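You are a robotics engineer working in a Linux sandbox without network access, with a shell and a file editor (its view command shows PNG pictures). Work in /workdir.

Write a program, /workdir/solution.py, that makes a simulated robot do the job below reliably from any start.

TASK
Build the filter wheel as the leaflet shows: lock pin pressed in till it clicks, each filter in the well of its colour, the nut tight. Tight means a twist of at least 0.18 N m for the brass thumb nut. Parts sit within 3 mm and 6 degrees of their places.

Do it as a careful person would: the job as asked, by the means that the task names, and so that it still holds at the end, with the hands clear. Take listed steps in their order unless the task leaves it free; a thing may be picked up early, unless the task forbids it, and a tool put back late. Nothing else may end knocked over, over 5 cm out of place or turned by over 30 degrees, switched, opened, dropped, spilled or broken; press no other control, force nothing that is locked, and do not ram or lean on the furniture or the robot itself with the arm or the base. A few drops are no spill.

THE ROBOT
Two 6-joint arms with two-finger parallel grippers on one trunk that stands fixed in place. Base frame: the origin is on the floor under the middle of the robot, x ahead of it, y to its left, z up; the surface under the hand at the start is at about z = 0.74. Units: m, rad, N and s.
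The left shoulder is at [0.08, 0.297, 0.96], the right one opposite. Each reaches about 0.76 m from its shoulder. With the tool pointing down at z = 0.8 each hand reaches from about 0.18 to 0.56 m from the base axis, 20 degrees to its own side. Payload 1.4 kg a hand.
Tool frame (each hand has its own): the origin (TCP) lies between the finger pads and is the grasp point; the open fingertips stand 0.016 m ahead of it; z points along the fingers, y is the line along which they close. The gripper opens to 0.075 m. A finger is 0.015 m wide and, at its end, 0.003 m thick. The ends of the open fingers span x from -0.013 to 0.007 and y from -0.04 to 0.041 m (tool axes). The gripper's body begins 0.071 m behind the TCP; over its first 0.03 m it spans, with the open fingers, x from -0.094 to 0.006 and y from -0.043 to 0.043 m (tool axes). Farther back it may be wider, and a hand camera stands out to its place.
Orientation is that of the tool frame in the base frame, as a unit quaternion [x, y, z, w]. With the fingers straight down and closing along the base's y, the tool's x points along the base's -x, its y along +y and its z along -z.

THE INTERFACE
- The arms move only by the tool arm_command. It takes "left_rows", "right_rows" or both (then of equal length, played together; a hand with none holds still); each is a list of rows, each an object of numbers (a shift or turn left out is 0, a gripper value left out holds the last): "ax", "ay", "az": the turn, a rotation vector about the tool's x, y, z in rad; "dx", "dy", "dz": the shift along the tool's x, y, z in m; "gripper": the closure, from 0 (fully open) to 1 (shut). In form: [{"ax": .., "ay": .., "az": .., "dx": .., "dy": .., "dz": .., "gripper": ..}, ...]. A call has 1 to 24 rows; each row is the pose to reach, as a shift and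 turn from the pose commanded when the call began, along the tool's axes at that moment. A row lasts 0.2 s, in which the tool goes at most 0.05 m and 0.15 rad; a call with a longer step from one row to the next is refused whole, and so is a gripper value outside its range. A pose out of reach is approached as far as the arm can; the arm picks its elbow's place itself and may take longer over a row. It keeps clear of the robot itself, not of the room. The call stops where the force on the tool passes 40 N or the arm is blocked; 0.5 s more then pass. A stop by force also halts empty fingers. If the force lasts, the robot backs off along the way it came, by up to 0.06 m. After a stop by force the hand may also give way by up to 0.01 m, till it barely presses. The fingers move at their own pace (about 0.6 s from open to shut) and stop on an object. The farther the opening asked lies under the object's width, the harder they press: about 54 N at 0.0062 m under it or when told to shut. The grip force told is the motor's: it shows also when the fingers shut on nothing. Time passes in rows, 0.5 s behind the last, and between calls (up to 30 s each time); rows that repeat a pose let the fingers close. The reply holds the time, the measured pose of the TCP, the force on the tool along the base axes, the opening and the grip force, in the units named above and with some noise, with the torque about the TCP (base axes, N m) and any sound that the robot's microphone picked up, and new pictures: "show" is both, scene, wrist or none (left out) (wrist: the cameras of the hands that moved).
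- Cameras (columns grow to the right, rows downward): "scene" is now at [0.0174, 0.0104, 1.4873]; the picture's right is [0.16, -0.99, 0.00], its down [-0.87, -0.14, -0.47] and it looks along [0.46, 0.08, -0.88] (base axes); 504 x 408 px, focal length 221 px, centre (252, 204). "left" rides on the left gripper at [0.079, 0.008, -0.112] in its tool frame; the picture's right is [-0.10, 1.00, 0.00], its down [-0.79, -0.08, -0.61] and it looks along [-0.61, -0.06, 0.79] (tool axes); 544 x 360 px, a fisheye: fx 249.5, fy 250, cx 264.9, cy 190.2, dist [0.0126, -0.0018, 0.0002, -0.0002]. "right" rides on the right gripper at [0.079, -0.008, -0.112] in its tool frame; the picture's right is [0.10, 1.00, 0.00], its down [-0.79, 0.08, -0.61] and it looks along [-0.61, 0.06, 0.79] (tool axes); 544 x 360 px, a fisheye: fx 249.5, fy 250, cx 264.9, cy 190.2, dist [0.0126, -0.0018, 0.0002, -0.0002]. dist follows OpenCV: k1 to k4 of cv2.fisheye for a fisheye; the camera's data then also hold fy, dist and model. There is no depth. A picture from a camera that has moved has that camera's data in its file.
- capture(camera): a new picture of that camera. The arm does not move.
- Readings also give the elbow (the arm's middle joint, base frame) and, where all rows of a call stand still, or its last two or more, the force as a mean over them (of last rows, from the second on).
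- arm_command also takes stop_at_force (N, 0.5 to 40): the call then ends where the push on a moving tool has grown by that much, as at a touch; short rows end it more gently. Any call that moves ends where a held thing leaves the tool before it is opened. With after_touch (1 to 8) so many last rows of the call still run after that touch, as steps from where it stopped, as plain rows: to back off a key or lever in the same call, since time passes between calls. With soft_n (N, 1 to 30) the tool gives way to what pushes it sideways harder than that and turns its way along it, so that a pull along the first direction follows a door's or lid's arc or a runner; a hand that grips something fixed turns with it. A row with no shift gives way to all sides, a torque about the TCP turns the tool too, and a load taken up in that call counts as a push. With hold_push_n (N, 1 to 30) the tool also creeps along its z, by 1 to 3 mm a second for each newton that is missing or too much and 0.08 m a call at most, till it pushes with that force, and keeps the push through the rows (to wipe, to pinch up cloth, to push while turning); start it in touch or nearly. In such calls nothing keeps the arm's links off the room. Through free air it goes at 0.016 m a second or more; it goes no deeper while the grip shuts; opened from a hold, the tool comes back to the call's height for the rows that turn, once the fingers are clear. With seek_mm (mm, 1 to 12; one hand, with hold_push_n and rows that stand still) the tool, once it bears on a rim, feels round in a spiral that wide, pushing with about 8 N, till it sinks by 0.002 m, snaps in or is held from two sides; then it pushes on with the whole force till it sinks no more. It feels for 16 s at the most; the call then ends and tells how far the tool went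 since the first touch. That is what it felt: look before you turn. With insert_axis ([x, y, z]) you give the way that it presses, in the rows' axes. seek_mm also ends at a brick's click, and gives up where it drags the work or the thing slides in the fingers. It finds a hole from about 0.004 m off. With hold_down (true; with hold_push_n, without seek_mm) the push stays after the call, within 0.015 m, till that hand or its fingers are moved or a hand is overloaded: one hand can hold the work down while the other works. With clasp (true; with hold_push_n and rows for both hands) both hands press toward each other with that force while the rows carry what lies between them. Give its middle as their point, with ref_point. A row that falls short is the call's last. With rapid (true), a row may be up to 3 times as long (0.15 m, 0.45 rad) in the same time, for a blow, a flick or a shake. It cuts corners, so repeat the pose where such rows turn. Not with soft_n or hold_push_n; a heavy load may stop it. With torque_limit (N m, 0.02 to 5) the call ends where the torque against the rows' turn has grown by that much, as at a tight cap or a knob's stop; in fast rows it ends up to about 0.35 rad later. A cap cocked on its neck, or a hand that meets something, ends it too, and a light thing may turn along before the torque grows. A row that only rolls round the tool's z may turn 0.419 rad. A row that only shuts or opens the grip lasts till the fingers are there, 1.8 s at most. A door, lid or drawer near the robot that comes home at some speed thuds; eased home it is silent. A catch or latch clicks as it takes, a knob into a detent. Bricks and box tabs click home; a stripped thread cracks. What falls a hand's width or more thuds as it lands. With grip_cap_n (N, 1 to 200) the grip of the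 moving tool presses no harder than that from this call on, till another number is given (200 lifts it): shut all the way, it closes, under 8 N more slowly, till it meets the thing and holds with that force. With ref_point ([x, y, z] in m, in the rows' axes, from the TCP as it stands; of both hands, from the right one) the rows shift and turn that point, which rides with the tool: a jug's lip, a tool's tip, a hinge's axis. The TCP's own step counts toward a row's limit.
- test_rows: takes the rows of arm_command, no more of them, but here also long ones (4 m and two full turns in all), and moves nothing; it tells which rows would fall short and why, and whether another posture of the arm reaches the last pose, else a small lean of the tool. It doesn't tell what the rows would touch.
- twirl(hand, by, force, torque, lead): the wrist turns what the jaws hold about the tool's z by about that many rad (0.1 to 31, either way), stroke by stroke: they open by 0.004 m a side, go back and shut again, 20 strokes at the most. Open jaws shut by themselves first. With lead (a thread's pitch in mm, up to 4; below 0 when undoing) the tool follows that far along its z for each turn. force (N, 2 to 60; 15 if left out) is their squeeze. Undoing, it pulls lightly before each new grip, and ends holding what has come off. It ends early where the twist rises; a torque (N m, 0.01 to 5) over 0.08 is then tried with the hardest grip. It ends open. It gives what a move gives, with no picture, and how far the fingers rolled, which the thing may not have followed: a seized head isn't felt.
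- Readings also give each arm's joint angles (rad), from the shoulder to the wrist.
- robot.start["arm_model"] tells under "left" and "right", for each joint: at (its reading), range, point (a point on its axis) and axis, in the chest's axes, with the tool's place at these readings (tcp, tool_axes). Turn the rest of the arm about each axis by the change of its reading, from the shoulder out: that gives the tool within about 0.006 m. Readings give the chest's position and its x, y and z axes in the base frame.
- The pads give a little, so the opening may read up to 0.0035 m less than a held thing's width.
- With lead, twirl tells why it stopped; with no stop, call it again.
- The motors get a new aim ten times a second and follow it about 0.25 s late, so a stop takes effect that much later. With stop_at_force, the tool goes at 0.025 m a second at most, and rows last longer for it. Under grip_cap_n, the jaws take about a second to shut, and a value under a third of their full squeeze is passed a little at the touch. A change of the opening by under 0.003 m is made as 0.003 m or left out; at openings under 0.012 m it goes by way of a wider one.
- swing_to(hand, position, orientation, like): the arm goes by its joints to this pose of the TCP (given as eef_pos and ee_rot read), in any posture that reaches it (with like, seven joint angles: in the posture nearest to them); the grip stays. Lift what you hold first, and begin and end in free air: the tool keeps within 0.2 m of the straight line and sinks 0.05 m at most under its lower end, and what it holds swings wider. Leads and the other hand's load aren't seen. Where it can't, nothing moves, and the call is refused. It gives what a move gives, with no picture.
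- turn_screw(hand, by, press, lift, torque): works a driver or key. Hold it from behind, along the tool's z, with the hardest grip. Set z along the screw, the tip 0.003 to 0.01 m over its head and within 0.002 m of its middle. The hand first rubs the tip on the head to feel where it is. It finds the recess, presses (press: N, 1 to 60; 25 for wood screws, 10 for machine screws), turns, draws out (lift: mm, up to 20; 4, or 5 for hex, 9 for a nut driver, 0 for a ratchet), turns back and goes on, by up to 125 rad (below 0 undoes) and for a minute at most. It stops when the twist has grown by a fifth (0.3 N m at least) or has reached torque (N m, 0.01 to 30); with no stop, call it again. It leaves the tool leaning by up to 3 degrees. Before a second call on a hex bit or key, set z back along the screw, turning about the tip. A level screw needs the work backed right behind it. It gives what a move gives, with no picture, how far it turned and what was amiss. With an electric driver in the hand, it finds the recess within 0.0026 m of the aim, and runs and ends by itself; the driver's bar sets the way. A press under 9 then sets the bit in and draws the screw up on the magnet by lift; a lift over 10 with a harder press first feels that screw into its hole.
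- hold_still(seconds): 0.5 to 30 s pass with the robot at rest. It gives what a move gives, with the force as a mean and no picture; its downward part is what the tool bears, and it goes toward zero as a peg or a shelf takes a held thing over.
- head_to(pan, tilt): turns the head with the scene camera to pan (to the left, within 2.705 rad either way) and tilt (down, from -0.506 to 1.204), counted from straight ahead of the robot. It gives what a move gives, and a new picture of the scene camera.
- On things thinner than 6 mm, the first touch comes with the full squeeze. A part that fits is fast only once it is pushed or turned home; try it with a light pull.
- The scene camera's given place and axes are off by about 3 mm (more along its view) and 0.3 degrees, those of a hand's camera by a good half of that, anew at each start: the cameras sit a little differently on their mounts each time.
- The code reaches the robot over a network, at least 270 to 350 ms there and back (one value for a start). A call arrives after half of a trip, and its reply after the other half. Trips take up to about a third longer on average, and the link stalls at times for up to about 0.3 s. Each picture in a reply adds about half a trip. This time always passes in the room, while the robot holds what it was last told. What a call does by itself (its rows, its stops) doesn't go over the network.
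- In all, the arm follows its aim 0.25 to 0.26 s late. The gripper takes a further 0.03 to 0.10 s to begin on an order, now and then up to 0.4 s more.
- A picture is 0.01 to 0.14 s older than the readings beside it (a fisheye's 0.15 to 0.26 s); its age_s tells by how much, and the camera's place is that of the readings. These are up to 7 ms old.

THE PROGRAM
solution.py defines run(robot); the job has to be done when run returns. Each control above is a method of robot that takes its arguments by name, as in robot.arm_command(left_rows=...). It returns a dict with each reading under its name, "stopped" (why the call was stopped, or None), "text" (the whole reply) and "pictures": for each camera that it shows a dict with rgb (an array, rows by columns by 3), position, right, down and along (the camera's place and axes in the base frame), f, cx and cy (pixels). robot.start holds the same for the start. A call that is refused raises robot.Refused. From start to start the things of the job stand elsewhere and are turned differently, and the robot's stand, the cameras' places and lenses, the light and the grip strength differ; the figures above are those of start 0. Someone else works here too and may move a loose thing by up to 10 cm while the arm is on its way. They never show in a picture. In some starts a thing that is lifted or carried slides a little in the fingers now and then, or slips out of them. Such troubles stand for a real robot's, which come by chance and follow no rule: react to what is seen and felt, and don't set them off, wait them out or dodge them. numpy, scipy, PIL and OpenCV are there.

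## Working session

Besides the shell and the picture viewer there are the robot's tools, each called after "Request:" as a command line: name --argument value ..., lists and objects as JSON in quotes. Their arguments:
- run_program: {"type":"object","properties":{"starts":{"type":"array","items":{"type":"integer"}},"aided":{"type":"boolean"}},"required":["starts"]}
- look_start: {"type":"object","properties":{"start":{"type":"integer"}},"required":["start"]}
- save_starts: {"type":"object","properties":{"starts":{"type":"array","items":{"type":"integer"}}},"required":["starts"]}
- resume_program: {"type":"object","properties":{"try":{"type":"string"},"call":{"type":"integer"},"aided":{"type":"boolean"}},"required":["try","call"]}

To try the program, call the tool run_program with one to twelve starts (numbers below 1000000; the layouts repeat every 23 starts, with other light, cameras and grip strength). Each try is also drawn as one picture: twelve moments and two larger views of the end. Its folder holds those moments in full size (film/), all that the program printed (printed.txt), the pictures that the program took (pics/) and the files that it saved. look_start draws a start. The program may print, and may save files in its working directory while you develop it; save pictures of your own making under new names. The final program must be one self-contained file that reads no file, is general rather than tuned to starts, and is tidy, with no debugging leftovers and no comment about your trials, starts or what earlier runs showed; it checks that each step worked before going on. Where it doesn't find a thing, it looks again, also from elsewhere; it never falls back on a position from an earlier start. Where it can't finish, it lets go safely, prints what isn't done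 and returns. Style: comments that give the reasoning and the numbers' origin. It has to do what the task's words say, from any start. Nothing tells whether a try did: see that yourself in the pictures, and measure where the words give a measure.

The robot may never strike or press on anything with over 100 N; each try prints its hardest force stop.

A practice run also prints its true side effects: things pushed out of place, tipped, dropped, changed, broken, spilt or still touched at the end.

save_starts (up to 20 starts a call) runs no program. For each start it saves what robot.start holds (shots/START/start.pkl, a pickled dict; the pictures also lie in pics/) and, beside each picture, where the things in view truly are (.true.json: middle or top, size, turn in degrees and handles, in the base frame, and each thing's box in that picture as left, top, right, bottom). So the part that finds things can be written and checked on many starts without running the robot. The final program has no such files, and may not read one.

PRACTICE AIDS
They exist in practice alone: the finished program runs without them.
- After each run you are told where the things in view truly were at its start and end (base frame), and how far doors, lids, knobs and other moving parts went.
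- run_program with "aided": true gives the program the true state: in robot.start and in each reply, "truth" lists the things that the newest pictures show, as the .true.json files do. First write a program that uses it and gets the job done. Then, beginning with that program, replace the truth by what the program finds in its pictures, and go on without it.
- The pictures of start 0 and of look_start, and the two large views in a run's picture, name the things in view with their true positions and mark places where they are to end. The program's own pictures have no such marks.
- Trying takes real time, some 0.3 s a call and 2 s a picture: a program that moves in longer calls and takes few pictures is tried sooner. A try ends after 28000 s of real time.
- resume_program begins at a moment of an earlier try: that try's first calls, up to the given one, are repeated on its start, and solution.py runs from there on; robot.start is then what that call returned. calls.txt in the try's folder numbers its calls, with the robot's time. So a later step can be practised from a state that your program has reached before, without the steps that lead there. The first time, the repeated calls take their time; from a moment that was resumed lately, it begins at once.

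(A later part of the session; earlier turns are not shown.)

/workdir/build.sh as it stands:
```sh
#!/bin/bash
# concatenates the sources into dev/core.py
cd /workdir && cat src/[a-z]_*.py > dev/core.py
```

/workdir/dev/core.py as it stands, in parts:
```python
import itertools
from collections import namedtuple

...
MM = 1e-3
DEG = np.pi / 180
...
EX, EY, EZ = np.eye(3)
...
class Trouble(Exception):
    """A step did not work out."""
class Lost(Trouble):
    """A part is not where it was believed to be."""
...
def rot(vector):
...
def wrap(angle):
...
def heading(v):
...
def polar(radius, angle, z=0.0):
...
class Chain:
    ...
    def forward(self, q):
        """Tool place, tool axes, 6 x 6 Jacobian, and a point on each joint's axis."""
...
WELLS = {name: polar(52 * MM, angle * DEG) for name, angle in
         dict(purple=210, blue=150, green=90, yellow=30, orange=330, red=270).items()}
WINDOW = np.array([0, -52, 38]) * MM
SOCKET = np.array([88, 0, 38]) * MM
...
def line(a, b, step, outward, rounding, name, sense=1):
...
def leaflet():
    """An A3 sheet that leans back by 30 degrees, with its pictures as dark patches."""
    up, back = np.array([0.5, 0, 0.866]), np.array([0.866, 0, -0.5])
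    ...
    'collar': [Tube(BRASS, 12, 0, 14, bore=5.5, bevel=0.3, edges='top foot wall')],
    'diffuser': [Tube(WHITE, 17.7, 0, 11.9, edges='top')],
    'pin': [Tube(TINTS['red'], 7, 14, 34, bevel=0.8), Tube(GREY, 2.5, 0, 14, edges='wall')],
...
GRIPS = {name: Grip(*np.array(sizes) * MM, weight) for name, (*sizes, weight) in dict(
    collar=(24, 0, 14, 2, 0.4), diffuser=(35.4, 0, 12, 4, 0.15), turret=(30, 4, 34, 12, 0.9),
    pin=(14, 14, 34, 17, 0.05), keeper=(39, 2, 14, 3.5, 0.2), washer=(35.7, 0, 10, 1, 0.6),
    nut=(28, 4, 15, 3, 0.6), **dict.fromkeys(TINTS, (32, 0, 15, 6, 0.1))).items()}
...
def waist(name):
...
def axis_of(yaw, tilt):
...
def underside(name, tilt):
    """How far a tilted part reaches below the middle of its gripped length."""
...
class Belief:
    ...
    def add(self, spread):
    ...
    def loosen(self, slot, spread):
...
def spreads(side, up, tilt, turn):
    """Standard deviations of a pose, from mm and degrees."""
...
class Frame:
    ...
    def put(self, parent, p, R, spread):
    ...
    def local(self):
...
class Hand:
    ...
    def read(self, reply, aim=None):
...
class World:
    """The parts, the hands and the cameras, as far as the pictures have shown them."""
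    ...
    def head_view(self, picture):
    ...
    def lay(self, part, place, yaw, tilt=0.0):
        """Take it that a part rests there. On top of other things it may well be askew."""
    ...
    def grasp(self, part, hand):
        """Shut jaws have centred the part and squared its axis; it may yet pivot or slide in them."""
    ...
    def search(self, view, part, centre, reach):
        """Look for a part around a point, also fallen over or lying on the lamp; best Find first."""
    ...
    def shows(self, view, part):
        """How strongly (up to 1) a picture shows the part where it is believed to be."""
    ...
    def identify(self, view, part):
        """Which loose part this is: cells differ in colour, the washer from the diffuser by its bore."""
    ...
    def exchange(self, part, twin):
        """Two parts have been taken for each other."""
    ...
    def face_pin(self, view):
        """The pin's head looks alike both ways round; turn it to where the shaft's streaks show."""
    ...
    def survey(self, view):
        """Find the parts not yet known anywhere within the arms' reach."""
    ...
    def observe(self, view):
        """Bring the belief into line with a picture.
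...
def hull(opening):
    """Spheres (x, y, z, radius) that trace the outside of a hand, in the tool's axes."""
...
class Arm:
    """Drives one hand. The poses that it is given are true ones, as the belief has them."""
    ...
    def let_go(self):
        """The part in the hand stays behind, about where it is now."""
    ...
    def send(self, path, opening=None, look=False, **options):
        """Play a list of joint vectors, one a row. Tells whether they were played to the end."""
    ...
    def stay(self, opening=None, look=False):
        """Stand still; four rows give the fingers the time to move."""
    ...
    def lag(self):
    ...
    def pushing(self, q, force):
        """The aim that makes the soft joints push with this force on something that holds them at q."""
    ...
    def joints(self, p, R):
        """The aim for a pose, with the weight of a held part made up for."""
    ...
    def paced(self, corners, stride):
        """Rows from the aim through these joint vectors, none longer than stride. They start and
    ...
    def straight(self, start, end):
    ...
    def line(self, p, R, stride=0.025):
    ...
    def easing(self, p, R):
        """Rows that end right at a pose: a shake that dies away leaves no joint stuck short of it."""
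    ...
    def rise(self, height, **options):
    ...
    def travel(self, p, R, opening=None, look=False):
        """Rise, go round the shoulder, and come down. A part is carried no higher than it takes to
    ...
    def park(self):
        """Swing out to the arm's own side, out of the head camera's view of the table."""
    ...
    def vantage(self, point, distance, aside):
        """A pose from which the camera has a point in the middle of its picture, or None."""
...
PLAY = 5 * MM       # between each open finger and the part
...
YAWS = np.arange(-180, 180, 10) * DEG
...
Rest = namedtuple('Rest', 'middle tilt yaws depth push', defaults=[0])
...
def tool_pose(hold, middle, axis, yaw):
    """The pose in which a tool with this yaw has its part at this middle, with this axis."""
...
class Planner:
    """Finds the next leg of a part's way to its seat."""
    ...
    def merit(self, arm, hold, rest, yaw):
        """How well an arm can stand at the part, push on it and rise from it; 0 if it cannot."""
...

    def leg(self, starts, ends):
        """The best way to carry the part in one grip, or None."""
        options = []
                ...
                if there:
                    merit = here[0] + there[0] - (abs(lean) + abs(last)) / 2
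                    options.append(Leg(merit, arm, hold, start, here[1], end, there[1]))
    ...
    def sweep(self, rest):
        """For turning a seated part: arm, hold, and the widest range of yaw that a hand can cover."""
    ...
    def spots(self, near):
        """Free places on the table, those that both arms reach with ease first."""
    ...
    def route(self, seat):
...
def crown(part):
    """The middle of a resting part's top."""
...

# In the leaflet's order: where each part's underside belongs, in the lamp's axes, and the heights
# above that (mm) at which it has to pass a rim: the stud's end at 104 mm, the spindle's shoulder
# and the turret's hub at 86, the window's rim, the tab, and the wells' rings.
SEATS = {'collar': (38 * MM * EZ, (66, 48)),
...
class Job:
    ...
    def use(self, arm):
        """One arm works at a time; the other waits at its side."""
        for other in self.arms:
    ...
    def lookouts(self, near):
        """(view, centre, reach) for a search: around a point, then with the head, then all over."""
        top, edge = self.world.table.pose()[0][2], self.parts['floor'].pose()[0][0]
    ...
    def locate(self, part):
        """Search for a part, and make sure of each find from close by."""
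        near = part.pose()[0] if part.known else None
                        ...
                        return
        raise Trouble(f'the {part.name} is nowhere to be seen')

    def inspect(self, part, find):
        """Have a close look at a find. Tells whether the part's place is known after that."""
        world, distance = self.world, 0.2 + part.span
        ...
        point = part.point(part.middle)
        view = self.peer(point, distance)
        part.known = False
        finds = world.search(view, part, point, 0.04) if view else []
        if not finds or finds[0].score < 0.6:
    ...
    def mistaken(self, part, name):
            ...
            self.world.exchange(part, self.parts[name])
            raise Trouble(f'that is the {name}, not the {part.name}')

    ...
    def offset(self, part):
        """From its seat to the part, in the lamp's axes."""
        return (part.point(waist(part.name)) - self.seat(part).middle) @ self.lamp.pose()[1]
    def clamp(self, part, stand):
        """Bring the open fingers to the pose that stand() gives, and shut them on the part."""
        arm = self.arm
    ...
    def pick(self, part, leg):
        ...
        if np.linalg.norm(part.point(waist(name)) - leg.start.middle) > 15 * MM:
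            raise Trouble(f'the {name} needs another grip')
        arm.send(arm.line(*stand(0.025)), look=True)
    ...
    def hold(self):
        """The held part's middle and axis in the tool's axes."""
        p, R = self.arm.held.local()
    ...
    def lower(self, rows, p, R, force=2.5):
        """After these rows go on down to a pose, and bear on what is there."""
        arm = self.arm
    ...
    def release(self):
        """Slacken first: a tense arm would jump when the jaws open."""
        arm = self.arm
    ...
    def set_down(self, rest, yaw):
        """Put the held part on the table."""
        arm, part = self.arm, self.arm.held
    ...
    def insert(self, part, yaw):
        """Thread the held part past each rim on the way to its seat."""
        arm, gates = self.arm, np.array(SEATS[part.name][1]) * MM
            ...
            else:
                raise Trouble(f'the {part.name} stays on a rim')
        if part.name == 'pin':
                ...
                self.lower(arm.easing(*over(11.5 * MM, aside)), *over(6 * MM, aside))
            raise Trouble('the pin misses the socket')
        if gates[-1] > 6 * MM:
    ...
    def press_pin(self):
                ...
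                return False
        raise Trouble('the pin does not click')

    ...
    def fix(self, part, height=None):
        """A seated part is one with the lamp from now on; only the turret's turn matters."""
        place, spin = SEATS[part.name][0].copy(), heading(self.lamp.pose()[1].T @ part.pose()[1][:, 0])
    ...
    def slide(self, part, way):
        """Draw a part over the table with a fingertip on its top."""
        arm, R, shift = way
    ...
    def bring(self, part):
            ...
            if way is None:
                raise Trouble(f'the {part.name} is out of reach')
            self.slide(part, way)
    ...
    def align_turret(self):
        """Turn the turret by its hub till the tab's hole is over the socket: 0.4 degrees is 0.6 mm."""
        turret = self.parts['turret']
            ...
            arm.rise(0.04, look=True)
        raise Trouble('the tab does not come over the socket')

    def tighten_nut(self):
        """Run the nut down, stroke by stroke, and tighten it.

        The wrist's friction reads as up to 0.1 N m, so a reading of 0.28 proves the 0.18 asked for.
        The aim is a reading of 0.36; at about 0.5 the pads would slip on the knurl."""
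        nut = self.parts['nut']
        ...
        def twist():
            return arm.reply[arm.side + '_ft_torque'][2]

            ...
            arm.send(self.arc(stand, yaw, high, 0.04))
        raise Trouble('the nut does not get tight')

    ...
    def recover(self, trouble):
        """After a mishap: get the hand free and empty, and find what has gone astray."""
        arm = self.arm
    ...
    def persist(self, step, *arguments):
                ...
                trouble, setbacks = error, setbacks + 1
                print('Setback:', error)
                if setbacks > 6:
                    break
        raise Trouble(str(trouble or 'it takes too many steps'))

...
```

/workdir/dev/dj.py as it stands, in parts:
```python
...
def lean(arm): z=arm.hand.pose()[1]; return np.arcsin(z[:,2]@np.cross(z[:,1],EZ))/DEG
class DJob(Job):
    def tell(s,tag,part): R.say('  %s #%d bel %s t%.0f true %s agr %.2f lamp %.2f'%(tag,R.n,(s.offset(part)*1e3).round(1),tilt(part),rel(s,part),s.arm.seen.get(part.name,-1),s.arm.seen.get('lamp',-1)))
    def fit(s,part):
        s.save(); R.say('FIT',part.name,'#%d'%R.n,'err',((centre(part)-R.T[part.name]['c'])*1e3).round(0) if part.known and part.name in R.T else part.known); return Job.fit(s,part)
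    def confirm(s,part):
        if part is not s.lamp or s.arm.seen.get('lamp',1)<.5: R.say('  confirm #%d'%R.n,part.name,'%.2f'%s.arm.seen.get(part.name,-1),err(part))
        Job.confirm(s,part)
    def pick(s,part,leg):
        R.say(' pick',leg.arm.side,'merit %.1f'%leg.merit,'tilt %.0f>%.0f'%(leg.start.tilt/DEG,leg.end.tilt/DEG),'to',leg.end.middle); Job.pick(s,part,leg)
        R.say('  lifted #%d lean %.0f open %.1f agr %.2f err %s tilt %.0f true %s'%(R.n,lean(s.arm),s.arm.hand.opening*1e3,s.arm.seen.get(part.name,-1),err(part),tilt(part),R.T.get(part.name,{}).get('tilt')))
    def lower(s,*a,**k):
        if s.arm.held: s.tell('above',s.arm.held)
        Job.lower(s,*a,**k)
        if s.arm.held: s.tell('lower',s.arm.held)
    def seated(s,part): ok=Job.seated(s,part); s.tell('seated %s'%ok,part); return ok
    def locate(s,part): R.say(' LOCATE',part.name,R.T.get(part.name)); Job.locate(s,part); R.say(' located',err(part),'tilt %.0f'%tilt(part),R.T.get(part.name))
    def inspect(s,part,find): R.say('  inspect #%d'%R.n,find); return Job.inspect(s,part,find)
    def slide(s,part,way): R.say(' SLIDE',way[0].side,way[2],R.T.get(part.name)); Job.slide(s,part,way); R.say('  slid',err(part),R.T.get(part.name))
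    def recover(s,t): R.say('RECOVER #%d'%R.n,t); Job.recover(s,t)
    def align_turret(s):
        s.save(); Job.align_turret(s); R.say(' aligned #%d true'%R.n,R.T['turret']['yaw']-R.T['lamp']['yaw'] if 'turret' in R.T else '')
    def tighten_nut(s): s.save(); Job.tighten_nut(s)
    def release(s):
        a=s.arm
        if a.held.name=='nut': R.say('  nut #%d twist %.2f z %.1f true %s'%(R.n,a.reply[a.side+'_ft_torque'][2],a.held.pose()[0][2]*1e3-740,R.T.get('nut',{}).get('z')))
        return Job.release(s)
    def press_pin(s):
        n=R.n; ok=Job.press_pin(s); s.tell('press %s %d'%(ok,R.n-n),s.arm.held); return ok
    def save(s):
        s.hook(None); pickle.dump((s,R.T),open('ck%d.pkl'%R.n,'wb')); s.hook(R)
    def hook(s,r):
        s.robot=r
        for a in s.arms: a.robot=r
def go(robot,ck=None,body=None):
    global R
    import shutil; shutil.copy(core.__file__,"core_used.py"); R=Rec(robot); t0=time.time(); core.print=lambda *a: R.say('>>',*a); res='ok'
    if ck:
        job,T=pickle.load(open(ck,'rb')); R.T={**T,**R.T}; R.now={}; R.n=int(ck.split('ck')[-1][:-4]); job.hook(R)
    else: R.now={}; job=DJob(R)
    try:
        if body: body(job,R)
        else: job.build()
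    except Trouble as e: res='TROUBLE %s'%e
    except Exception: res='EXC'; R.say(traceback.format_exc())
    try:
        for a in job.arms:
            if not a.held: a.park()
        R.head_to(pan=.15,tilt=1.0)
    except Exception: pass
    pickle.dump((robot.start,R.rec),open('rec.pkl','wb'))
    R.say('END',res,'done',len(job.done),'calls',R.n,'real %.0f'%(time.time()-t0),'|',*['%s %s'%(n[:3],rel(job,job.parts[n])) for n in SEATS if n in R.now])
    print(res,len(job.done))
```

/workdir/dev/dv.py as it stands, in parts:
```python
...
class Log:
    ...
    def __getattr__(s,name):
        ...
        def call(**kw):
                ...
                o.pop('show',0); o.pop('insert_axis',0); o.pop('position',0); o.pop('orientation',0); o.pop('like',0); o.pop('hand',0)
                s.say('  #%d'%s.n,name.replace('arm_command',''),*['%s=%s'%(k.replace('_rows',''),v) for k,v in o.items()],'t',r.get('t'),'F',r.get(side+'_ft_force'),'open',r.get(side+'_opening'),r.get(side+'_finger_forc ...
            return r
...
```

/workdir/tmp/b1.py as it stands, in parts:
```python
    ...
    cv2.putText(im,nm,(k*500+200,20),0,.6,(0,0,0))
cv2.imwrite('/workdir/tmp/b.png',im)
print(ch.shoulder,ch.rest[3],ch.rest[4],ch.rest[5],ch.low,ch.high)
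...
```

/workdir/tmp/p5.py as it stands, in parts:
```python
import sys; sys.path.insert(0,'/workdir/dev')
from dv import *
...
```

```bash
cd /workdir && cp src/f_job.py tmp/f_job_old.py && cat > src/f_job.py <<'EOF'


# ---------------------------------------------------------------- the job

# Where each part's underside belongs, in the lamp's axes, and the heights above that (mm) at which
# it has to pass a rim: the stud's end at 104 mm, the spindle's shoulder and the turret's hub at 86,
# the window's rim, the tab, and the wells' rings.
SEATS = {'collar': (38 * MM * EZ, (66, 48)),
         'diffuser': (WINDOW, (3,)),
         'turret': (52 * MM * EZ, (52, 34)),
         'pin': (SOCKET + 3.5 * MM * EZ, (14.5,)),
         **{name: (well + 56.2 * MM * EZ, (4.8,)) for name, well in WELLS.items()},
         'keeper': (72 * MM * EZ, (14,)),
         'washer': (87 * MM * EZ, (17,)),
         'nut': (102.5 * MM * EZ, (1.5,))}      # where it meets the thread
THREAD = 5.5 * MM       # from there down to the washer
# The leaflet's order, in stages: each is looked over before the next one covers it.
STAGES = [('collar', 'diffuser'), ('turret', 'pin', *WELLS), ('keeper', 'washer', 'nut')]
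# The lead-ins take a part from about 2 mm off. If it stays on a rim, it is tried that far aside.
DODGES = [np.zeros(3)] * 2 + [polar(2 * MM, angle * DEG) for angle in (0, 180, 90, 270)]
# The pin meets the socket 10 mm above its seat. A light push sets it against the catch, at 5 mm.
SET_PUSH, SET_HEIGHT = 14, 8 * MM


class Job:
    def __init__(self, robot):
        self.robot, self.world = robot, World(robot.start)
        self.arms = [Arm(robot, self.world, side) for side in ('left', 'right')]
        self.arm, self.parts = self.arms[0], self.world.parts
        self.lamp, self.done = self.parts['lamp'], set()

    def use(self, arm):
        """One arm works at a time; the other waits at its side."""
        for other in self.arms:
            if other is not arm and not other.held:
                self.arm = other
                other.park()
        self.arm = arm or next((other for other in self.arms if other.held), self.arm)
        return arm

    # ------------------------------------------------------------ finding things

    def overview(self):
        self.use(None)
        return self.world.head_view(self.robot.head_to(pan=0.15, tilt=1.0)['pictures']['scene'])

    def peer(self, point, distance, aside=0.0):
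        """Look at a point with the nearer hand's camera, or the loaded one's; None if out of reach."""
        arms = [arm for arm in self.arms if arm.held] or self.arms
        for arm in sorted(arms, key=lambda arm: np.linalg.norm(point - arm.chain.shoulder)):
            pose = arm.vantage(point, distance, aside)
            if pose:
                self.use(arm).travel(*pose, opening=None if arm.held else 0.075, look=True)
                return arm.view
        return None

    def lookouts(self, near):
        """(view, centre, reach) for a search: around a point, then with the head, then all over."""
        top, edge = self.world.table.pose()[0][2], self.parts['floor'].pose()[0][0]
        if near is not None:
            near = np.r_[near[:2], top]
            yield self.peer(near, 0.33), near, 0.13
        yield self.overview(), np.array([0.55, 0.1, top]), np.array([0.55 - edge, 0.6])
        for y, x in itertools.product((0.5, 0.28, 0.06, -0.16, -0.38), (edge + 0.1, edge + 0.32)):
            yield self.peer(np.array([x, y, top]), 0.33), np.array([x, y, top]), 0.13

    def locate(self, part):
        """Search for a part, and make sure of each find from close by."""
        self.done.discard(part.name)
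        near = part.pose()[0] if part.known else None
        if part.known and part.name in SEATS and np.linalg.norm(self.offset(part)[:2]) < 0.03:
            if self.over_seat(part):
                return
        part.known, tried = False, []
        for view, centre, reach in self.lookouts(near):
            finds = self.world.search(view, part, centre, reach) if view else []
            for find in finds[:4]:
                if find.score > 0.42 and all(np.linalg.norm((find.place - old)[:2]) > 0.025 for old in tried):
                    tried.append(find.place)
                    if self.inspect(part, find):
                        return
        raise Trouble(f'the {part.name} is nowhere to be seen')

    def over_seat(self, part):
        """A part lost over its seat may have dropped into it, or hang on the way there."""
        part.known = False
        view = self.peer(self.seat(part).middle, 0.2)
        if view is None:
            return False
        self.confirm(self.lamp)

        def shown(up):
            self.fix(part, up)
            return self.world.shows(view, part)

        heights = np.arange(-THREAD * (part.name == 'nut'), SEATS[part.name][1][0] * MM, 1.5 * MM)
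        shown(max(heights, key=shown))
        self.world.belief.loosen(part.slot, part.loose)
        self.world.observe(view)
        return self.world.shows(view, part) > 0.35

    def inspect(self, part, find):
        """Have a close look at a find. Tells whether the part's place is known after that."""
        world, distance = self.world, 0.2 + part.span
        world.lay(part, *find[1:])
        point = part.point(part.middle)
        pose = part.p, part.R
        part.known = False
        view = self.peer(point, distance)
        finds = world.search(view, part, point, 0.04) if view else []
        if not finds or finds[0].score < 0.45:
            return False
        world.lay(part, *finds[0][1:])
        world.observe(view)
        if world.shows(view, part) < 0.55:
            part.known = False
            return False
        name = world.identify(view, part)
        if name != part.name:
            world.exchange(part, self.parts[name])
            return part.known
        if part.name == 'pin':
            world.face_pin(view)
        if finds[0].tilt or finds[0].place[2]:      # one view leaves its height or its axis in doubt
            for aside in (0.7, -0.7):
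                self.peer(part.point(part.middle), distance, aside)
        return True

    def refresh(self):
        """Other things may have been moved, too: find them anew, to keep clear of them."""
        view = self.overview()
        for name, agreement in self.world.observe(view).items():
            if agreement < 0.4 and self.parts[name].parent is self.world.table and name != 'lamp':
                self.parts[name].known = False
        self.world.survey(view)

    def confirm(self, part):
        # A thing as large as the lamp still agrees by half when it is 2 cm off.
        if self.arm.seen.get(part.name, 1) < (0.62 if part is self.lamp else 0.45):
            raise Lost(part)

    def mistaken(self, part, name):
        if name != part.name:
            self.world.exchange(part, self.parts[name])
            raise Trouble(f'that is the {name}, not the {part.name}')

    # ------------------------------------------------------------ carrying a part

    def seat(self, part, push=0):
        place, waistline = SEATS[part.name][0], waist(part.name)
        return Rest(self.lamp.point(place + waistline), 0.0, YAWS, waistline[2] - GRIPS[part.name].clear, push)

    def offset(self, part):
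        """From its seat to the part, in the lamp's axes."""
        return (part.point(waist(part.name)) - self.seat(part).middle) @ self.lamp.pose()[1]

    def placed(self, part):
        miss = self.offset(part)
        return (part.parent is self.lamp and np.linalg.norm(miss[:2]) < 2 * MM
                and miss[2] < (SET_HEIGHT if part.name == 'pin' else 2.2 * MM))

    def seated(self, part):
        return self.placed(part) and self.world.shows(self.arm.view, part) > 0.25

    def fix(self, part, up=0.0):
        """A seated part is one with the lamp from now on; only the turret's turn matters."""
        spin = heading(self.lamp.pose()[1].T @ part.pose()[1][:, 0])
        part.loose, part.known = spreads(1, 1, 1, 2), True
        part.put(self.lamp, SEATS[part.name][0] + up * EZ, rot(spin * EZ), spreads(0.3, 0.3, 0.2, 1))

    def clamp(self, part, stand):
        """Bring the open fingers to the pose that stand() gives, and shut them on the part."""
        arm = self.arm
        arm.send(arm.easing(*stand()), look=True)
        miss = stand()[0] - arm.hand.pose()[0]
        if np.linalg.norm(miss) > 2 * MM:
            arm.send(arm.easing(*stand()))
            if np.linalg.norm(stand()[0] - arm.hand.pose()[0]) > 4 * MM:
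                arm.blocked.append(stand())
                raise Lost(part)
        arm.stay(opening=0)
        # The pads give by up to 3.5 mm.
        if not -4.5 * MM < arm.hand.opening - GRIPS[part.name].width < 1.5 * MM:
            if part.name == 'collar' and -3 * MM < arm.hand.opening - GRIPS['nut'].width < 0:
                self.mistaken(part, 'nut')
            raise Lost(part)
        self.world.grasp(part, arm.hand)
        arm.held = part

    def grip(self, part, leg):
        """Come down on a part, looking on the way whether it is still there."""
        arm, name = self.use(leg.arm), part.name

        def stand(up=0.0):
            axis, yaw = part.pose()[1][:, 2], leg.start_yaw
            if len(leg.start.yaws) == 1:
                yaw = heading(-axis * leg.start.tilt)
            p, R = tool_pose(leg.hold, part.point(waist(name)), axis_of(yaw, leg.start.tilt), yaw)
            return p + up * EZ, R

        arm.travel(*stand(0.06), opening=GRIPS[name].width + 2 * PLAY, look=True)
        self.confirm(part)
        self.mistaken(part, self.world.identify(arm.view, part))
        if np.linalg.norm(part.point(waist(name)) - leg.start.middle) > 15 * MM:
            raise Trouble(f'the {name} needs another grip')
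        arm.send(arm.line(*stand(0.025)), look=True)
        self.confirm(part)
        self.clamp(part, stand)
        arm.stay(look=True)

    def lift(self):
        """Lift the held part a little; if it does not come, let it be."""
        self.arm.rise(0.03, look=True)
        if self.arm.lag() > 20 * MM:
            raise Lost(self.release())

    def hold(self):
        """The held part's middle and axis in the tool's axes."""
        p, R = self.arm.held.local()
        return p + R @ waist(self.arm.held.name), R[:, 2]

    def lower(self, rows, p, R, force=2.5):
        """After these rows go on down to a pose, and bear on what is there."""
        arm = self.arm
        end = arm.pushing(arm.joints(p, R), -force * EZ)
        count = 5 + int(np.linalg.norm(arm.chain.forward(end)[0] - arm.chain.forward(rows[-1])[0]) / 0.008)
        arm.send(rows + list(np.linspace(rows[-1], end, count + 1)[1:]), look=True)

    def push(self, force):
        """Push the held part down and slacken again, all in one call: a soft arm that is left far
        behind its aim counts as blocked. Tells whether something snapped."""
        arm = self.arm
        peak = arm.pushing(arm.hand.q, -force * EZ)
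        arm.send([*np.linspace(arm.aim, peak, 10)[1:], peak, peak, *np.linspace(peak, arm.aim, 10)], look=True)
        return 'snap' in arm.told

    def release(self):
        """Slacken first: a tense arm would jump when the jaws open."""
        arm = self.arm
        arm.send(arm.paced([arm.hand.q], 0.02))
        part = arm.let_go()
        arm.stay(opening=GRIPS[part.name].width + 2 * PLAY)
        return part

    def set_down(self, rest, yaw):
        """Put the held part on the table."""
        arm, part = self.arm, self.arm.held

        def over(up):
            return tool_pose(self.hold(), rest.middle + up * EZ, axis_of(yaw, rest.tilt), yaw)

        arm.travel(*over(0.025), look=True)
        self.lower(arm.easing(*over(3 * MM)), *over(0), force=1.5)
        self.release()
        place = part.point(waist(part.name)) * [1, 1, 0]
        self.world.lay(part, place, heading(part.pose()[1][:, 0]) if rest.tilt == 0 else yaw, rest.tilt)
        # A part on its side would roll far at a touch: it comes to rest between the fingers first.
        arm.stay(opening=GRIPS[part.name].width + 4 * PLAY if rest.tilt else None, look=True)
        arm.rise(0.05, look=True)

    def put_away(self):
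        """Put the held part on a free spot, in whichever way the present grip allows."""
        arm, name = self.arm, self.arm.held.name
        planner, options = Planner([arm], arm.held), []
        for spot in itertools.islice(planner.spots(arm.hand.pose()[0]), 12):
            for tilt in (90, -90) if name == 'pin' else (0, 90, -90, 180):
                rest = Rest(spot + underside(name, abs(tilt) * DEG) * EZ, tilt * DEG, YAWS, 0)
                stance = planner.stance(arm, self.hold(), rest)
                options += [(stance[0] - abs(tilt) / 90, rest, stance[1])] if stance else []
        if not options:
            raise Trouble(f'there is no place to put the {name} down')
        self.set_down(*max(options, key=lambda option: option[0])[1:])

    def insert(self, part, yaw):
        """Thread the held part past each rim on the way to its seat."""
        arm, gates = self.arm, np.array(SEATS[part.name][1]) * MM

        def over(up, aside=np.zeros(3)):
            return tool_pose(self.hold(), self.seat(part).middle + up * EZ + aside, EZ, yaw)

        arm.travel(*over(gates[0] + 0.022), look=True)
        self.confirm(self.lamp)
        for gate in gates:
            for dodge in DODGES:
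                arm.send(arm.easing(*over(gate + 9 * MM, dodge)), look=True)
                self.confirm(self.lamp)
                self.lower(arm.easing(*over(gate + 0.5 * MM, dodge)), *over(max(gate - 6 * MM, 0), dodge))
                miss = self.offset(part)
                if miss[2] < max(gate - 2.4 * MM, 2.2 * MM) and np.linalg.norm(miss[:2]) < 2.6 * MM:
                    break
            else:
                raise Trouble(f'the {part.name} stays on a rim')
        if part.name == 'pin':
            # The turret turns along with the pin, so the socket can only be missed along that arc.
            for dodge in np.outer((0, 0, 1.5, -1.5, 3, -3, 0), self.lamp.pose()[1][:, 1] * MM):
                self.lower(arm.easing(*over(12 * MM, dodge)), *over(6 * MM, dodge))
                self.push(SET_PUSH)
                if self.offset(part)[2] < SET_HEIGHT:
                    return
            raise Trouble('the pin misses the socket')
        if gates[-1] > 6 * MM:
            self.lower(arm.line(*over(2 * MM), stride=0.008), *over(0))

    def leave(self, up=0.0):
        """Let go of a part on the lamp, and see that it stays there."""
        part = self.release()
        self.fix(part, up)
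        self.arm.rise(0.045, look=True)
        if not self.seated(part):
            raise Lost(part)
        self.fix(part, up)

    def slide(self, part, way):
        """Draw a part over the table with a fingertip on its top."""
        arm, R, shift = way
        tip = R @ lowest(hull(0), R)
        self.use(arm).travel(crown(part) - tip + 0.05 * EZ, R, opening=0.06, look=True)
        self.confirm(part)
        arm.send(arm.line(crown(part) - tip + 0.025 * EZ, R), look=True)
        self.confirm(part)
        arm.stay(opening=0)
        p = crown(part) - tip
        self.lower(arm.easing(p + 3 * MM * EZ, R), p, R, force=4)
        part.known = False
        arm.send(arm.paced([arm.pushing(q, -4 * EZ) for q in arm.straight((p, R), (p + shift, R))], 0.006))
        part.p, part.known = part.p + (arm.hand.pose()[0] - p) * [1, 1, 0], True
        self.world.belief.loosen(part.slot, part.loose)
        arm.rise(0.04)
        arm.stay(opening=0.06, look=True)

    def bring(self, part):
        """Take a part one leg of its way to its seat."""
        is_pin = part.name == 'pin'
        if is_pin and part.pose()[1][2, 2] < 0.5 and self.peer(part.point(part.middle), 0.2):
            self.confirm(part)
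            self.world.face_pin(self.arm.view)
        planner, seat = Planner(self.arms, part), self.seat(part, SET_PUSH * is_pin)
        leg = planner.route(seat)
        if leg is None:
            way = planner.slide(seat)
            if way is None:
                raise Trouble(f'the {part.name} is out of reach')
            self.slide(part, way)
            return
        self.grip(part, leg)
        self.lift()
        if leg.end is seat:
            self.insert(part, leg.end_yaw)
            self.leave(self.offset(part)[2] * is_pin)
        else:
            self.set_down(leg.end, leg.end_yaw)

    # ------------------------------------------------------------ working on a seated part

    def lock_pin(self):
        """Take the pin anew, from as straight above as can be: a leaning hand is too soft for the
        push. Push harder and harder, till it clicks."""
        pin = self.parts['pin']
        rest = self.seat(pin, 35)._replace(middle=pin.point(waist('pin')))
        leg = Planner(self.arms, pin).leg([rest], [rest], upright=3)
        if leg is None:
            raise Trouble('no hand can press the pin')
        self.grip(pin, leg)
        for force in range(19, 50, 5):
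            # It only gets past the catch by clicking, should that have gone unheard.
            if self.push(force) or self.offset(pin)[2] < 1.2 * MM:
                self.leave()
                return
        self.leave(self.offset(pin)[2])
        raise Trouble('the pin does not click')

    def turner(self, part):
        """Hover over a part on the spindle. Gives the range of yaw in which the hand can turn it,
        and the hand's pose as a function of the yaw and the part's height over its seat."""
        arm, hold, low, high = Planner(self.arms, part).sweep(self.seat(part))
        self.use(arm)
        return low, high, lambda yaw, up: tool_pose(hold, self.seat(part).middle + up * EZ, EZ, yaw)

    def arc(self, stand, up, first, last, stride):
        yaws = np.linspace(first, last, 2 + int(abs(last - first) / 0.1))[1:]
        return self.arm.paced([self.arm.joints(*stand(yaw, up)) for yaw in yaws], stride)

    def align_turret(self):
        """Turn the turret by its hub till the tab's hole is over the socket: 0.4 degrees is 0.6 mm."""
        turret = self.parts['turret']

        def miss():
            return -heading(self.lamp.pose()[1].T @ turret.pose()[1][:, 0])

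        for _ in range(8):
            if abs(miss()) < 0.4 * DEG:
                return
            low, high, stand = self.turner(turret)
            arm, turn = self.arm, np.clip(miss(), low - high + 0.1, high - low - 0.1)
            yaw, last = (low + high - turn) / 2, abs(turn - miss()) < 1e-6
            arm.travel(*stand(yaw, 0.03), opening=GRIPS['turret'].width + 2 * PLAY, look=True)
            self.confirm(self.lamp)
            self.clamp(turret, lambda: stand(yaw, 0))
            for _ in range(4):
                arm.send(self.arc(stand, 0, yaw, yaw + turn, 0.025), look=True)
                yaw, turn = yaw + turn, miss()
                if not last or abs(turn) < 0.2 * DEG or abs(turn) > 0.1:
                    break
            self.fix(self.release())
            arm.rise(0.04, look=True)
        raise Trouble('the tab does not come over the socket')

    def tighten_nut(self):
        """Run the nut down, stroke by stroke, and tighten it.

        The wrist's friction reads as up to 0.1 N m, so a reading of 0.28 proves the 0.18 asked for.
        The aim is a reading of 0.36; at about 0.5 the pads would slip on the knurl."""
        nut = self.parts['nut']
        low, high, stand = self.turner(nut)
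        arm, turned, middle = self.arm, 0.0, (low + high) / 2
        arm.travel(*stand(high, 0.03), opening=GRIPS['nut'].width + 2 * PLAY, look=True)
        self.confirm(self.lamp)

        def twist():
            return arm.reply[arm.side + '_ft_torque'][2]

        # The thread has a pitch of 1 mm, so 5.5 turns are expected.
        while turned < 9 * 2 * np.pi:
            up = self.offset(nut)[2]
            self.clamp(nut, lambda: stand(high, up))
            stride = 0.02 if up < 1.5 * MM - THREAD else 0.04
            arm.send(self.arc(stand, up, high, low + 0.3 * (high - low > 1), stride), torque_limit=0.2)
            yaw, most = middle + wrap(heading(arm.hand.pose()[1][:, 1]) - np.pi / 2 - middle), twist()
            for _ in range(8 if most > 0.13 or arm.reply['stopped'] else 0):
                if most > 0.36 or yaw < low:
                    break
                arm.send(self.arc(stand, up, yaw, yaw - 4 * DEG, 0.02))
                yaw, most = yaw - 4 * DEG, max(most, twist())
            turned += high - yaw
            self.release()
            self.fix(nut, max(up - (high - yaw) / (2 * np.pi) * MM, -THREAD))
            if most > 0.28:
                arm.rise(0.045, look=True)
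                return
            arm.send(self.arc(stand, up, yaw, high, 0.04))
        raise Trouble('the nut does not get tight')

    # ------------------------------------------------------------ the whole

    def advance(self, part):
        """Do the next thing that this part needs."""
        for needed in (self.lamp, part):
            if not needed.known:
                self.locate(needed)
        if not self.placed(part):
            if part.name == 'pin':
                self.align_turret()
            self.bring(part)
            return
        if part.name == 'pin':
            self.lock_pin()
        if part.name == 'nut':
            self.tighten_nut()
        self.done.add(part.name)

    def look_over(self, parts):
        for aside in (0, 0.7, -0.7):
            if parts and self.peer(self.lamp.point(60 * MM * EZ), 0.24, aside):
                self.confirm(self.lamp)
                parts = [part for part in parts if not self.seated(part)]
        if parts:
            raise Lost(parts[0])

    def withdraw(self):
        """Slacken the arm, and take the hand up from whatever it touches."""
        arm = self.arm
        arm.send(arm.paced([arm.hand.q], 0.02))
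        if arm.held:
            self.lift()
        elif not arm.parked:
            if arm.reply[arm.side + '_finger_force'] > 3:
                arm.stay(opening=arm.hand.opening + 2 * PLAY)
            arm.rise(0.04)

    def recover(self, trouble):
        """After a mishap: get the hand free and empty, and find what has gone astray."""
        lost = trouble.part if isinstance(trouble, Lost) else None
        self.withdraw()
        if lost is self.lamp:
            self.locate(lost)
        if self.arm.held:
            self.put_away()
        if lost and lost is not self.lamp:
            self.locate(lost)
        self.refresh()

    def build(self):
        self.world.survey(self.overview())
        for stage in STAGES:
            self.complete([self.parts[name] for name in stage])
        self.use(None)

    def complete(self, parts):
        """Work on the first part that is not done, till all are; a part gets up to 16 steps."""
        trouble, steps = None, Counter()
        while True:
            part = next((part for part in parts if part.name not in self.done), None)
            steps[part] += 1
            if steps[part] > 16:
                raise Trouble(str(trouble or 'it takes too many steps'))
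            try:
                if trouble:
                    self.recover(trouble)
                    trouble = None
                elif part:
                    self.advance(part)
                else:
                    return self.look_over(parts)
            except (Trouble, self.robot.Refused) as error:
                trouble = error
                print('Setback:', error)

    def give_up(self):
        """Leave with the hands empty and clear, as far as that can be done."""
        def unload():
            if self.arm.held:
                self.put_away()

        for step in (self.withdraw, unload, lambda: self.use(None)):
            try:
                step()
            except (Trouble, self.robot.Refused) as error:
                print('Setback:', error)


def run(robot):
    job = Job(robot)
    try:
        job.build()
        print('The filter wheel is built.')
    except (Trouble, robot.Refused) as error:
        job.give_up()
        print(f'Stopped: {error}. Not done:', ', '.join(name for name in SEATS if name not in job.done))
EOF
python - <<'EOF'
import sys; sys.path.insert(0,'/workdir/tmp')
from ed import *
sub('f_job',"        pose = part.p, part.R\n        part.known = False\n        view = self.peer(point, distance)\n","        view = self.peer(point, distance)\n        part.known = False\n")
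sub('a_geom',"from collections import namedtuple","from collections import Counter, namedtuple")
sub('e_plan','''    def leg(self, starts, ends):
        """The best way to carry the part in one grip, or None."""''','''    def leg(self, starts, ends, upright=0.5):
        """The best way to carry the part in one grip, or None. Each rad of lean costs so much merit."""''')
sub('e_plan',"here[0] + there[0] - (abs(lean) + abs(last)) / 2","here[0] + there[0] - upright * (abs(lean) + abs(last))")
EOF
./build.sh; python - <<'EOF'
import re
s=open('/workdir/dev/dj.py').read()
i=s.index('class DJob'); j=s.index('def go(')
s=s[:i]+'''class DJob(Job):
    def tell(s,tag,part): R.say('  %s #%d bel %s t%.0f true %s agr %.2f lamp %.2f'%(tag,R.n,(s.offset(part)*1e3).round(1),tilt(part),rel(s,part),s.arm.seen.get(part.name,-1),s.arm.seen.get('lamp',-1)))
    def advance(s,part):
        if not (part.known and s.lamp.known and s.placed(part)) or part.name in('pin','nut'):
            s.save(); R.say('STEP',part.name,'#%d'%R.n,'err',((centre(part)-R.T[part.name]['c'])*1e3).round(0) if part.known and part.name in R.T else part.known)
        return Job.advance(s,part)
    def confirm(s,part):
        if s.arm.seen.get(part.name,1)<.7: R.say('  confirm #%d'%R.n,part.name,'%.2f'%s.arm.seen.get(part.name,-1),err(part))
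        Job.confirm(s,part)
    def grip(s,part,leg):
        R.say(' grip',leg.arm.side,'merit %.1f'%leg.merit,'tilt %.0f>%.0f'%(leg.start.tilt/DEG,leg.end.tilt/DEG),'to',leg.end.middle); Job.grip(s,part,leg)
        R.say('  held #%d lean %.0f open %.1f agr %.2f err %s tilt %.0f true %s'%(R.n,lean(s.arm),s.arm.hand.opening*1e3,s.arm.seen.get(part.name,-1),err(part),tilt(part),R.T.get(part.name,{}).get('tilt')))
    def lower(s,*a,**k):
        if s.arm.held: s.tell('above',s.arm.held)
        Job.lower(s,*a,**k)
        if s.arm.held: s.tell('lower',s.arm.held)
    def seated(s,part): ok=Job.seated(s,part); s.tell('seated %s %s %.2f'%(part.name,ok,s.world.shows(s.arm.view,part)),part); return ok
    def locate(s,part): R.say(' LOCATE',part.name,R.T.get(part.name)); Job.locate(s,part); R.say(' located',err(part),'tilt %.0f'%tilt(part),R.T.get(part.name))
    def inspect(s,part,find): R.say('  inspect #%d %.2f'%(R.n,find.score),find.place*1e3,'tilt %.0f'%(find.tilt/DEG)); return Job.inspect(s,part,find)
    def slide(s,part,way): R.say(' SLIDE',way[0].side,way[2],R.T.get(part.name)); Job.slide(s,part,way); R.say('  slid',err(part),R.T.get(part.name))
    def recover(s,t): R.say('RECOVER #%d'%R.n,t); s.save(t); Job.recover(s,t)
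    def align_turret(s):
        n=R.n; Job.align_turret(s); R.say(' aligned #%d-%d true'%(n,R.n),R.T['turret']['yaw']-R.T['lamp']['yaw'] if 'turret' in R.T else '')
    def release(s):
        a=s.arm
        if a.held.name=='nut': R.say('  nut #%d twist %.2f z %.1f true %s'%(R.n,a.reply[a.side+'_ft_torque'][2],a.held.pose()[0][2]*1e3-740,R.T.get('nut',{}).get('z')))
        return Job.release(s)
    def push(s,f): ok=Job.push(s,f); s.tell('push %d %s'%(f,ok),s.arm.held); return ok
    def save(s,t=None):
        s.pending=None if t is None else (str(t),t.part.name if isinstance(t,Lost) else None)
        s.hook(None); pickle.dump((s,R.T),open('ck%d.pkl'%R.n,'wb')); s.hook(R)
    def hook(s,r):
        s.robot=r
        for a in s.arms: a.robot=r
    def resume(s):
        if s.pending: s.recover(Lost(s.parts[s.pending[1]]) if s.pending[1] else Trouble(s.pending[0]))
        for stage in STAGES:
            if not s.done>=set(stage): s.complete([s.parts[n] for n in stage])
        s.use(None)
'''+s[j:]
s=s.replace("        else: job.build()\n    except Trouble as e: res='TROUBLE %s'%e","        elif ck: job.resume()\n        else: job.build()\n    except Trouble as e: res='TROUBLE %s'%e; job.give_up()")
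s=s.replace("""    try:
        for a in job.arms:
            if not a.held: a.park()
        R.head_to(pan=.15,tilt=1.0)
    except Exception: pass
""","    R.head_to(pan=.15,tilt=1.0)\n")
open('/workdir/dev/dj.py','w').write(s)
EOF
python -c "
import sys; sys.path.insert(0,'/workdir/dev'); import dj"; python -m pyflakes dev/core.py 2>&1 | head; cat > L <<'EOF'
#!/bin/bash
# prints a run's log without plain calls; -a keeps them; -s short
f=$(ls -d /workdir/runs/$1* | head -1)/log.txt
if [ "$2" = -a ]; then cut -c1-220 $f
elif [ "$2" = -s ]; then grep -E '^(>>|END|Traceback|\w*Error| LOCATE| located| SLIDE)|seated \w+ False' $f | cut -c1-${3:-150}; grep -E '^  #[0-9]+ .*(STOP|heard|out of reach)' $f | sed -E 's/ F \[[^]]*\] open [0-9.]+ [0-9.]+//' | cut -c1-${3:-150}
else grep -v -E '^  #[0-9]+ ' $f | cut -c1-200; grep -E '^  #[0-9]+ .*(STOP|heard|out of reach)' $f | cut -c1-200; fi
EOF
cat > tmp/t5.py <<'EOF'
import sys; sys.path.insert(0,'/workdir/dev')
from lay import *
for s in map(int,sys.argv[1:]):
    st,T=layout(s); W=World(st); arms=[Arm(None,W,k) for k in('left','right')]
    lay_truth(W,{k:v for k,v in T.items() if k!='leaflet'})
    edge=min(v['c'][0] for v in T.values())-.01; W.lay(W.parts["floor"],np.array([edge,0,0]),0)
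    out=[]; t0=time.time(); lamp=W.parts['lamp']
    for n in SEATS:
        part=W.parts[n]; txt=''
        if n not in T: out.append(n+':?'); part.put(lamp,SEATS[n][0],np.eye(3),np.zeros(6)); part.known=True; continue
        goal=Rest(lamp.point(SEATS[n][0]+waist(n)),0,YAWS,waist(n)[2]-GRIPS[n].clear,14*(n=='pin'))
        ln=lambda r,y: np.arcsin(tool_pose(leg.hold,r.middle,axis_of(y,r.tilt),y)[1][:,2]@polar(1,y))/DEG
        for k in range(4):
            leg=Planner(arms,part).route(goal)
            if leg is None:
                txt+='NONE'; sl=Planner(arms,part).slide(goal)
                if sl is None: break
                txt+='[slide]'; part.p=part.p+sl[2]; continue
            txt+='%s%.0f%s%s'%(leg.arm.side[0],ln(leg.start,leg.start_yaw)+1e-3,'' if leg.start.tilt==leg.end.tilt else '/%.0f'%ln(leg.end,leg.end_yaw),'(%.1f)'%leg.merit if leg.merit<1.5 else '')
            if leg.end is goal: break
            txt+='>'; R=rot(leg.end_yaw*EZ)@rot(-leg.end.tilt*EY); part.put(None,leg.end.middle-R@waist(n),R,np.zeros(6))
        part.put(lamp,SEATS[n][0],np.eye(3),np.zeros(6))
        if n=='pin':
            g=goal._replace(push=35); leg=Planner(arms,part).leg([g],[g],3); txt+='+'+('NOPRESS' if leg is None else '%s%.0f'%(leg.arm.side[0],ln(g,leg.start_yaw)+1e-3))
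        if n in('nut','turret'): a,h,lo,hi=Planner(arms,part).sweep(goal); txt+='~%s%.0f:%.0f'%(a.side[0],np.arccos(-h[1][2])/DEG,(hi-lo)/DEG)
        out.append(n[0]+':'+txt)
    print(s,'%.0fs'%(time.time()-t0),' '.join(out),flush=True)
EOF
export OMP_NUM_THREADS=1; (timeout 550 python tmp/t5.py $(seq 0 11) > tmp/o1.txt 2>&1 &) ; timeout 550 python tmp/t5.py $(seq 12 22) > tmp/o2.txt 2>&1; sleep 25; cat tmp/o1.txt tmp/o2.txt
```

```text
python3.13: No module named pyflakes
Traceback (most recent call last):
  File "/workdir/tmp/t5.py", line 25, in <module>
    if n in('nut','turret'): a,h,lo,hi=Planner(arms,part).sweep(goal); txt+='~%s%.0f:%.0f'%(a.side[0],np.arccos(-h[1][2])/DEG,(hi-lo)/DEG)
                                       ~~~~~~~~~~~~~~~~~~~~~~~~^^^^^^
  File "/workdir/dev/core.py", line 1365, in sweep
    raise Trouble('no hand can turn the ' + self.part.name)
core.Trouble: no hand can turn the turret
```

```bash
cd /workdir && sleep 5; cat tmp/o1.txt tmp/o2.txt; pgrep -fa t5.py; cat dev/lay.py
```

```text
Traceback (most recent call last):
  File "/workdir/tmp/t5.py", line 25, in <module>
    if n in('nut','turret'): a,h,lo,hi=Planner(arms,part).sweep(goal); txt+='~%s%.0f:%.0f'%(a.side[0],np.arccos(-h[1][2])/DEG,(hi-lo)/DEG)
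                                       ~~~~~~~~~~~~~~~~~~~~~~~~^^^^^^
  File "/workdir/dev/core.py", line 1365, in sweep
    raise Trouble('no hand can turn the ' + self.part.name)
core.Trouble: no hand can turn the turret
Traceback (most recent call last):
  File "/workdir/tmp/t5.py", line 25, in <module>
    if n in('nut','turret'): a,h,lo,hi=Planner(arms,part).sweep(goal); txt+='~%s%.0f:%.0f'%(a.side[0],np.arccos(-h[1][2])/DEG,(hi-lo)/DEG)
                                       ~~~~~~~~~~~~~~~~~~~~~~~~^^^^^^
  File "/workdir/dev/core.py", line 1365, in sweep
    raise Trouble('no hand can turn the ' + self.part.name)
core.Trouble: no hand can turn the turret
from dv import *
import json,glob
def layout(s):
    T={}; extra={}
    for f in glob.glob('/workdir/shots/%d/pics/*.true.json'%s):
        th=json.load(open(f))['things']; T.update(truth(th))
        for t in th:
            if t['name']=='leaflet': T['leaflet']=dict(c=np.array(t['centre']),yaw=t['yaw'])
    return pickle.load(open('/workdir/shots/%d/start.pkl'%s,'rb')),T
SEATS=dict(collar=38*MM*EZ,diffuser=WINDOW,turret=52*MM*EZ,pin=SOCKET+4.2*MM*EZ,**{n:w+56.2*MM*EZ for n,w in WELLS.items()},keeper=72*MM*EZ,washer=87*MM*EZ,nut=97*MM*EZ)
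```

```bash
cd /workdir && sed -i '/^SEATS=dict/d' dev/lay.py; export OMP_NUM_THREADS=1; (timeout 550 python tmp/t5.py $(seq 0 11) > tmp/o1.txt 2>&1 &) ; timeout 550 python tmp/t5.py $(seq 12 22) > tmp/o2.txt 2>&1; while pgrep -f t5.py >/dev/null; do sleep 3; done; cat tmp/o1.txt tmp/o2.txt
```

```text
0 24s c:l0 d:l0 t:l10~l0:240 p:l50/-40(1.4)+l0 p:l0 b:l0 g:r47 y:l10 o:l10 r:l20 k:r40 w:l10 n:r50~l0:240
1 28s c:l0 d:l0 t:l0~l0:240 p:l0>r-30/60(1.5)+l0 p:l30 b:l0 g:l40 y:l20 o:r40 r:l20 k:l0 w:l0 n:l20~l0:240
2 21s c:l10 d:l0 t:l10~l0:240 p:l-30/60(1.3)+l0 p:r50 b:l30 g:l20 y:r30 o:l20 r:l20 k:r40 w:l40 n:r40~l10:230
3 18s c:l20 d:l10 t:l20~l30:150 p:l-37/53(1.4)+r30 p:r40 b:r50(1.2) g:r50 y:l30 o:r30 r:r30 k:l30 w:NONE[slide]r50(1.4) n:r50~l30:130
4 23s c:l20 d:l0 t:l30~l30:130 p:l0>l-30/60(1.4)+r-12 p:r40 b:l30 g:r44 y:r40 o:r30 r:r30 k:l30 w:r47 n:r40~l30:110
5 28s c:l0 d:l0 t:l10~l0:240 p:l-30/60(1.1)+l0 p:l20 b:r40 g:r20 y:l20 o:r40(1.3) r:l0 k:r30 w:r40 n:r40~l0:240
6 25s c:l20 d:l10 t:l20~l20:170 p:l0>r44/-46(1.4)+l-12 p:l47 b:r50 g:l40 y:r40 o:r30 r:r40 k:l20 w:r44 n:r44~l20:140
7 28s c:l0 d:l0 t:l30~l0:240 p:l-30/60(1.2)+l0 p:l0 b:l0 g:l20 y:r40 o:l30 r:l0 k:l0 w:l20 n:r50~l0:240
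8 27s c:l20 d:l0 t:l0~l0:240 p:NONE[slide]l-12(1.4)>r44/-46(1.4)+l0 p:l40 b:l30 g:r47 y:l0 o:r30 r:l0 k:l40 w:r50 n:r40~l0:240
9 34s c:l0 d:l0 t:l0~l0:240 p:l20>r-30/60(1.4)+l0 p:r40 b:r30 g:r-12 y:l20 o:r40 r:l40 k:l0 w:r30 n:l30~l0:240
10 29s c:l20 d:l0 t:l30~l30:140 p:l-37/53(1.3)+r0 p:l20 b:r44 g:r44 y:r40 o:r20 r:r30 k:r47 w:r40 n:l40~l30:120
11 28s c:r30 d:r40 t:l30~r30:110 p:l10>l44/-46+l0 p:r30 b:r20 g:r20 y:r20 o:r40 r:r40 k:r30 w:r30 n:r30~r30:100
12 24s c:l20 d:l20 t:l44~l10:230 p:l-37/53(1.3)+l30 p:r44 b:l40 g:l20 y:r0>l30 o:r40>l30 r:l47 k:l20 w:l40 n:l50~l20:160
13 24s c:l0 d:l0 t:l40~l0:240 p:l50/-40(1.3)+l0 p:r50>l47 b:l0 g:l40 y:l30 o:r50 r:l0 k:l0 w:l30 n:l20~l0:240
14 27s c:l30 d:l20 t:l30~r30:130 p:l0>r50/-40+r0 p:l20 b:NONE[slide]l50(1.4) g:r40 y:r30 o:NONE[slide]r30(1.3) r:r20 k:r30 w:r30 n:r30~r30:110
15 18s c:l30 d:l20 t:l30~l30:110 p:l0>r44/-46+r0 p:r40 b:r44 g:r40 y:r30 o:r50(1.4) r:r30 k:r40 w:r40 n:r40~l40:120
16 18s c:l10 d:l0 t:l20~l0:240 p:l44/-46(1.4)+l0 p:r40 b:l20 g:r44 y:r40 o:l40 r:r30 k:l30 w:r40 n:r40~l10:230
17 25s c:l0 d:l0 t:l40~l0:240 p:l0(1.5)>l44/-46(1.4)+l0 p:l0 b:r50 g:l30 y:l30 o:r50 r:r30 k:l20 w:r40 n:r40~l0:240
18 21s c:l0 d:l10 t:l0~l0:240 p:l44/-46+l0 p:r40 b:l0 g:r40 y:r47 o:l30 r:l40 k:l20 w:l20 n:r47~l0:240
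19 29s c:l10 d:l0 t:l10~l10:230 p:l0>l44/-46(1.5)+l0 p:l20 b:l40 g:l20 y:l40 o:r40 r:r40 k:l20 w:r50 n:l20~l10:230
20 22s c:l0 d:l0 t:l20~l0:240 p:l44/-46(1.5)+l0 p:l30 b:r50 g:r47 y:r40 o:l30 r:r30 k:l10 w:l40 n:l10~l10:230
21 24s c:l0 d:l20 t:l10~l0:240 p:l-12(1.4)>l44/-46(1.4)+l0 p:l40 b:l40 g:r44 y:r50 o:r50(1.4) r:l30 k:l20 w:r44 n:r44~l10:230
22 29s c:l10 d:l0 t:l10~l0:240 p:l-30/60(1.4)+l0 p:r40 b:r30 g:r0 y:r20 o:r30 r:l40 k:l10 w:l0 n:r50~l10:230
```

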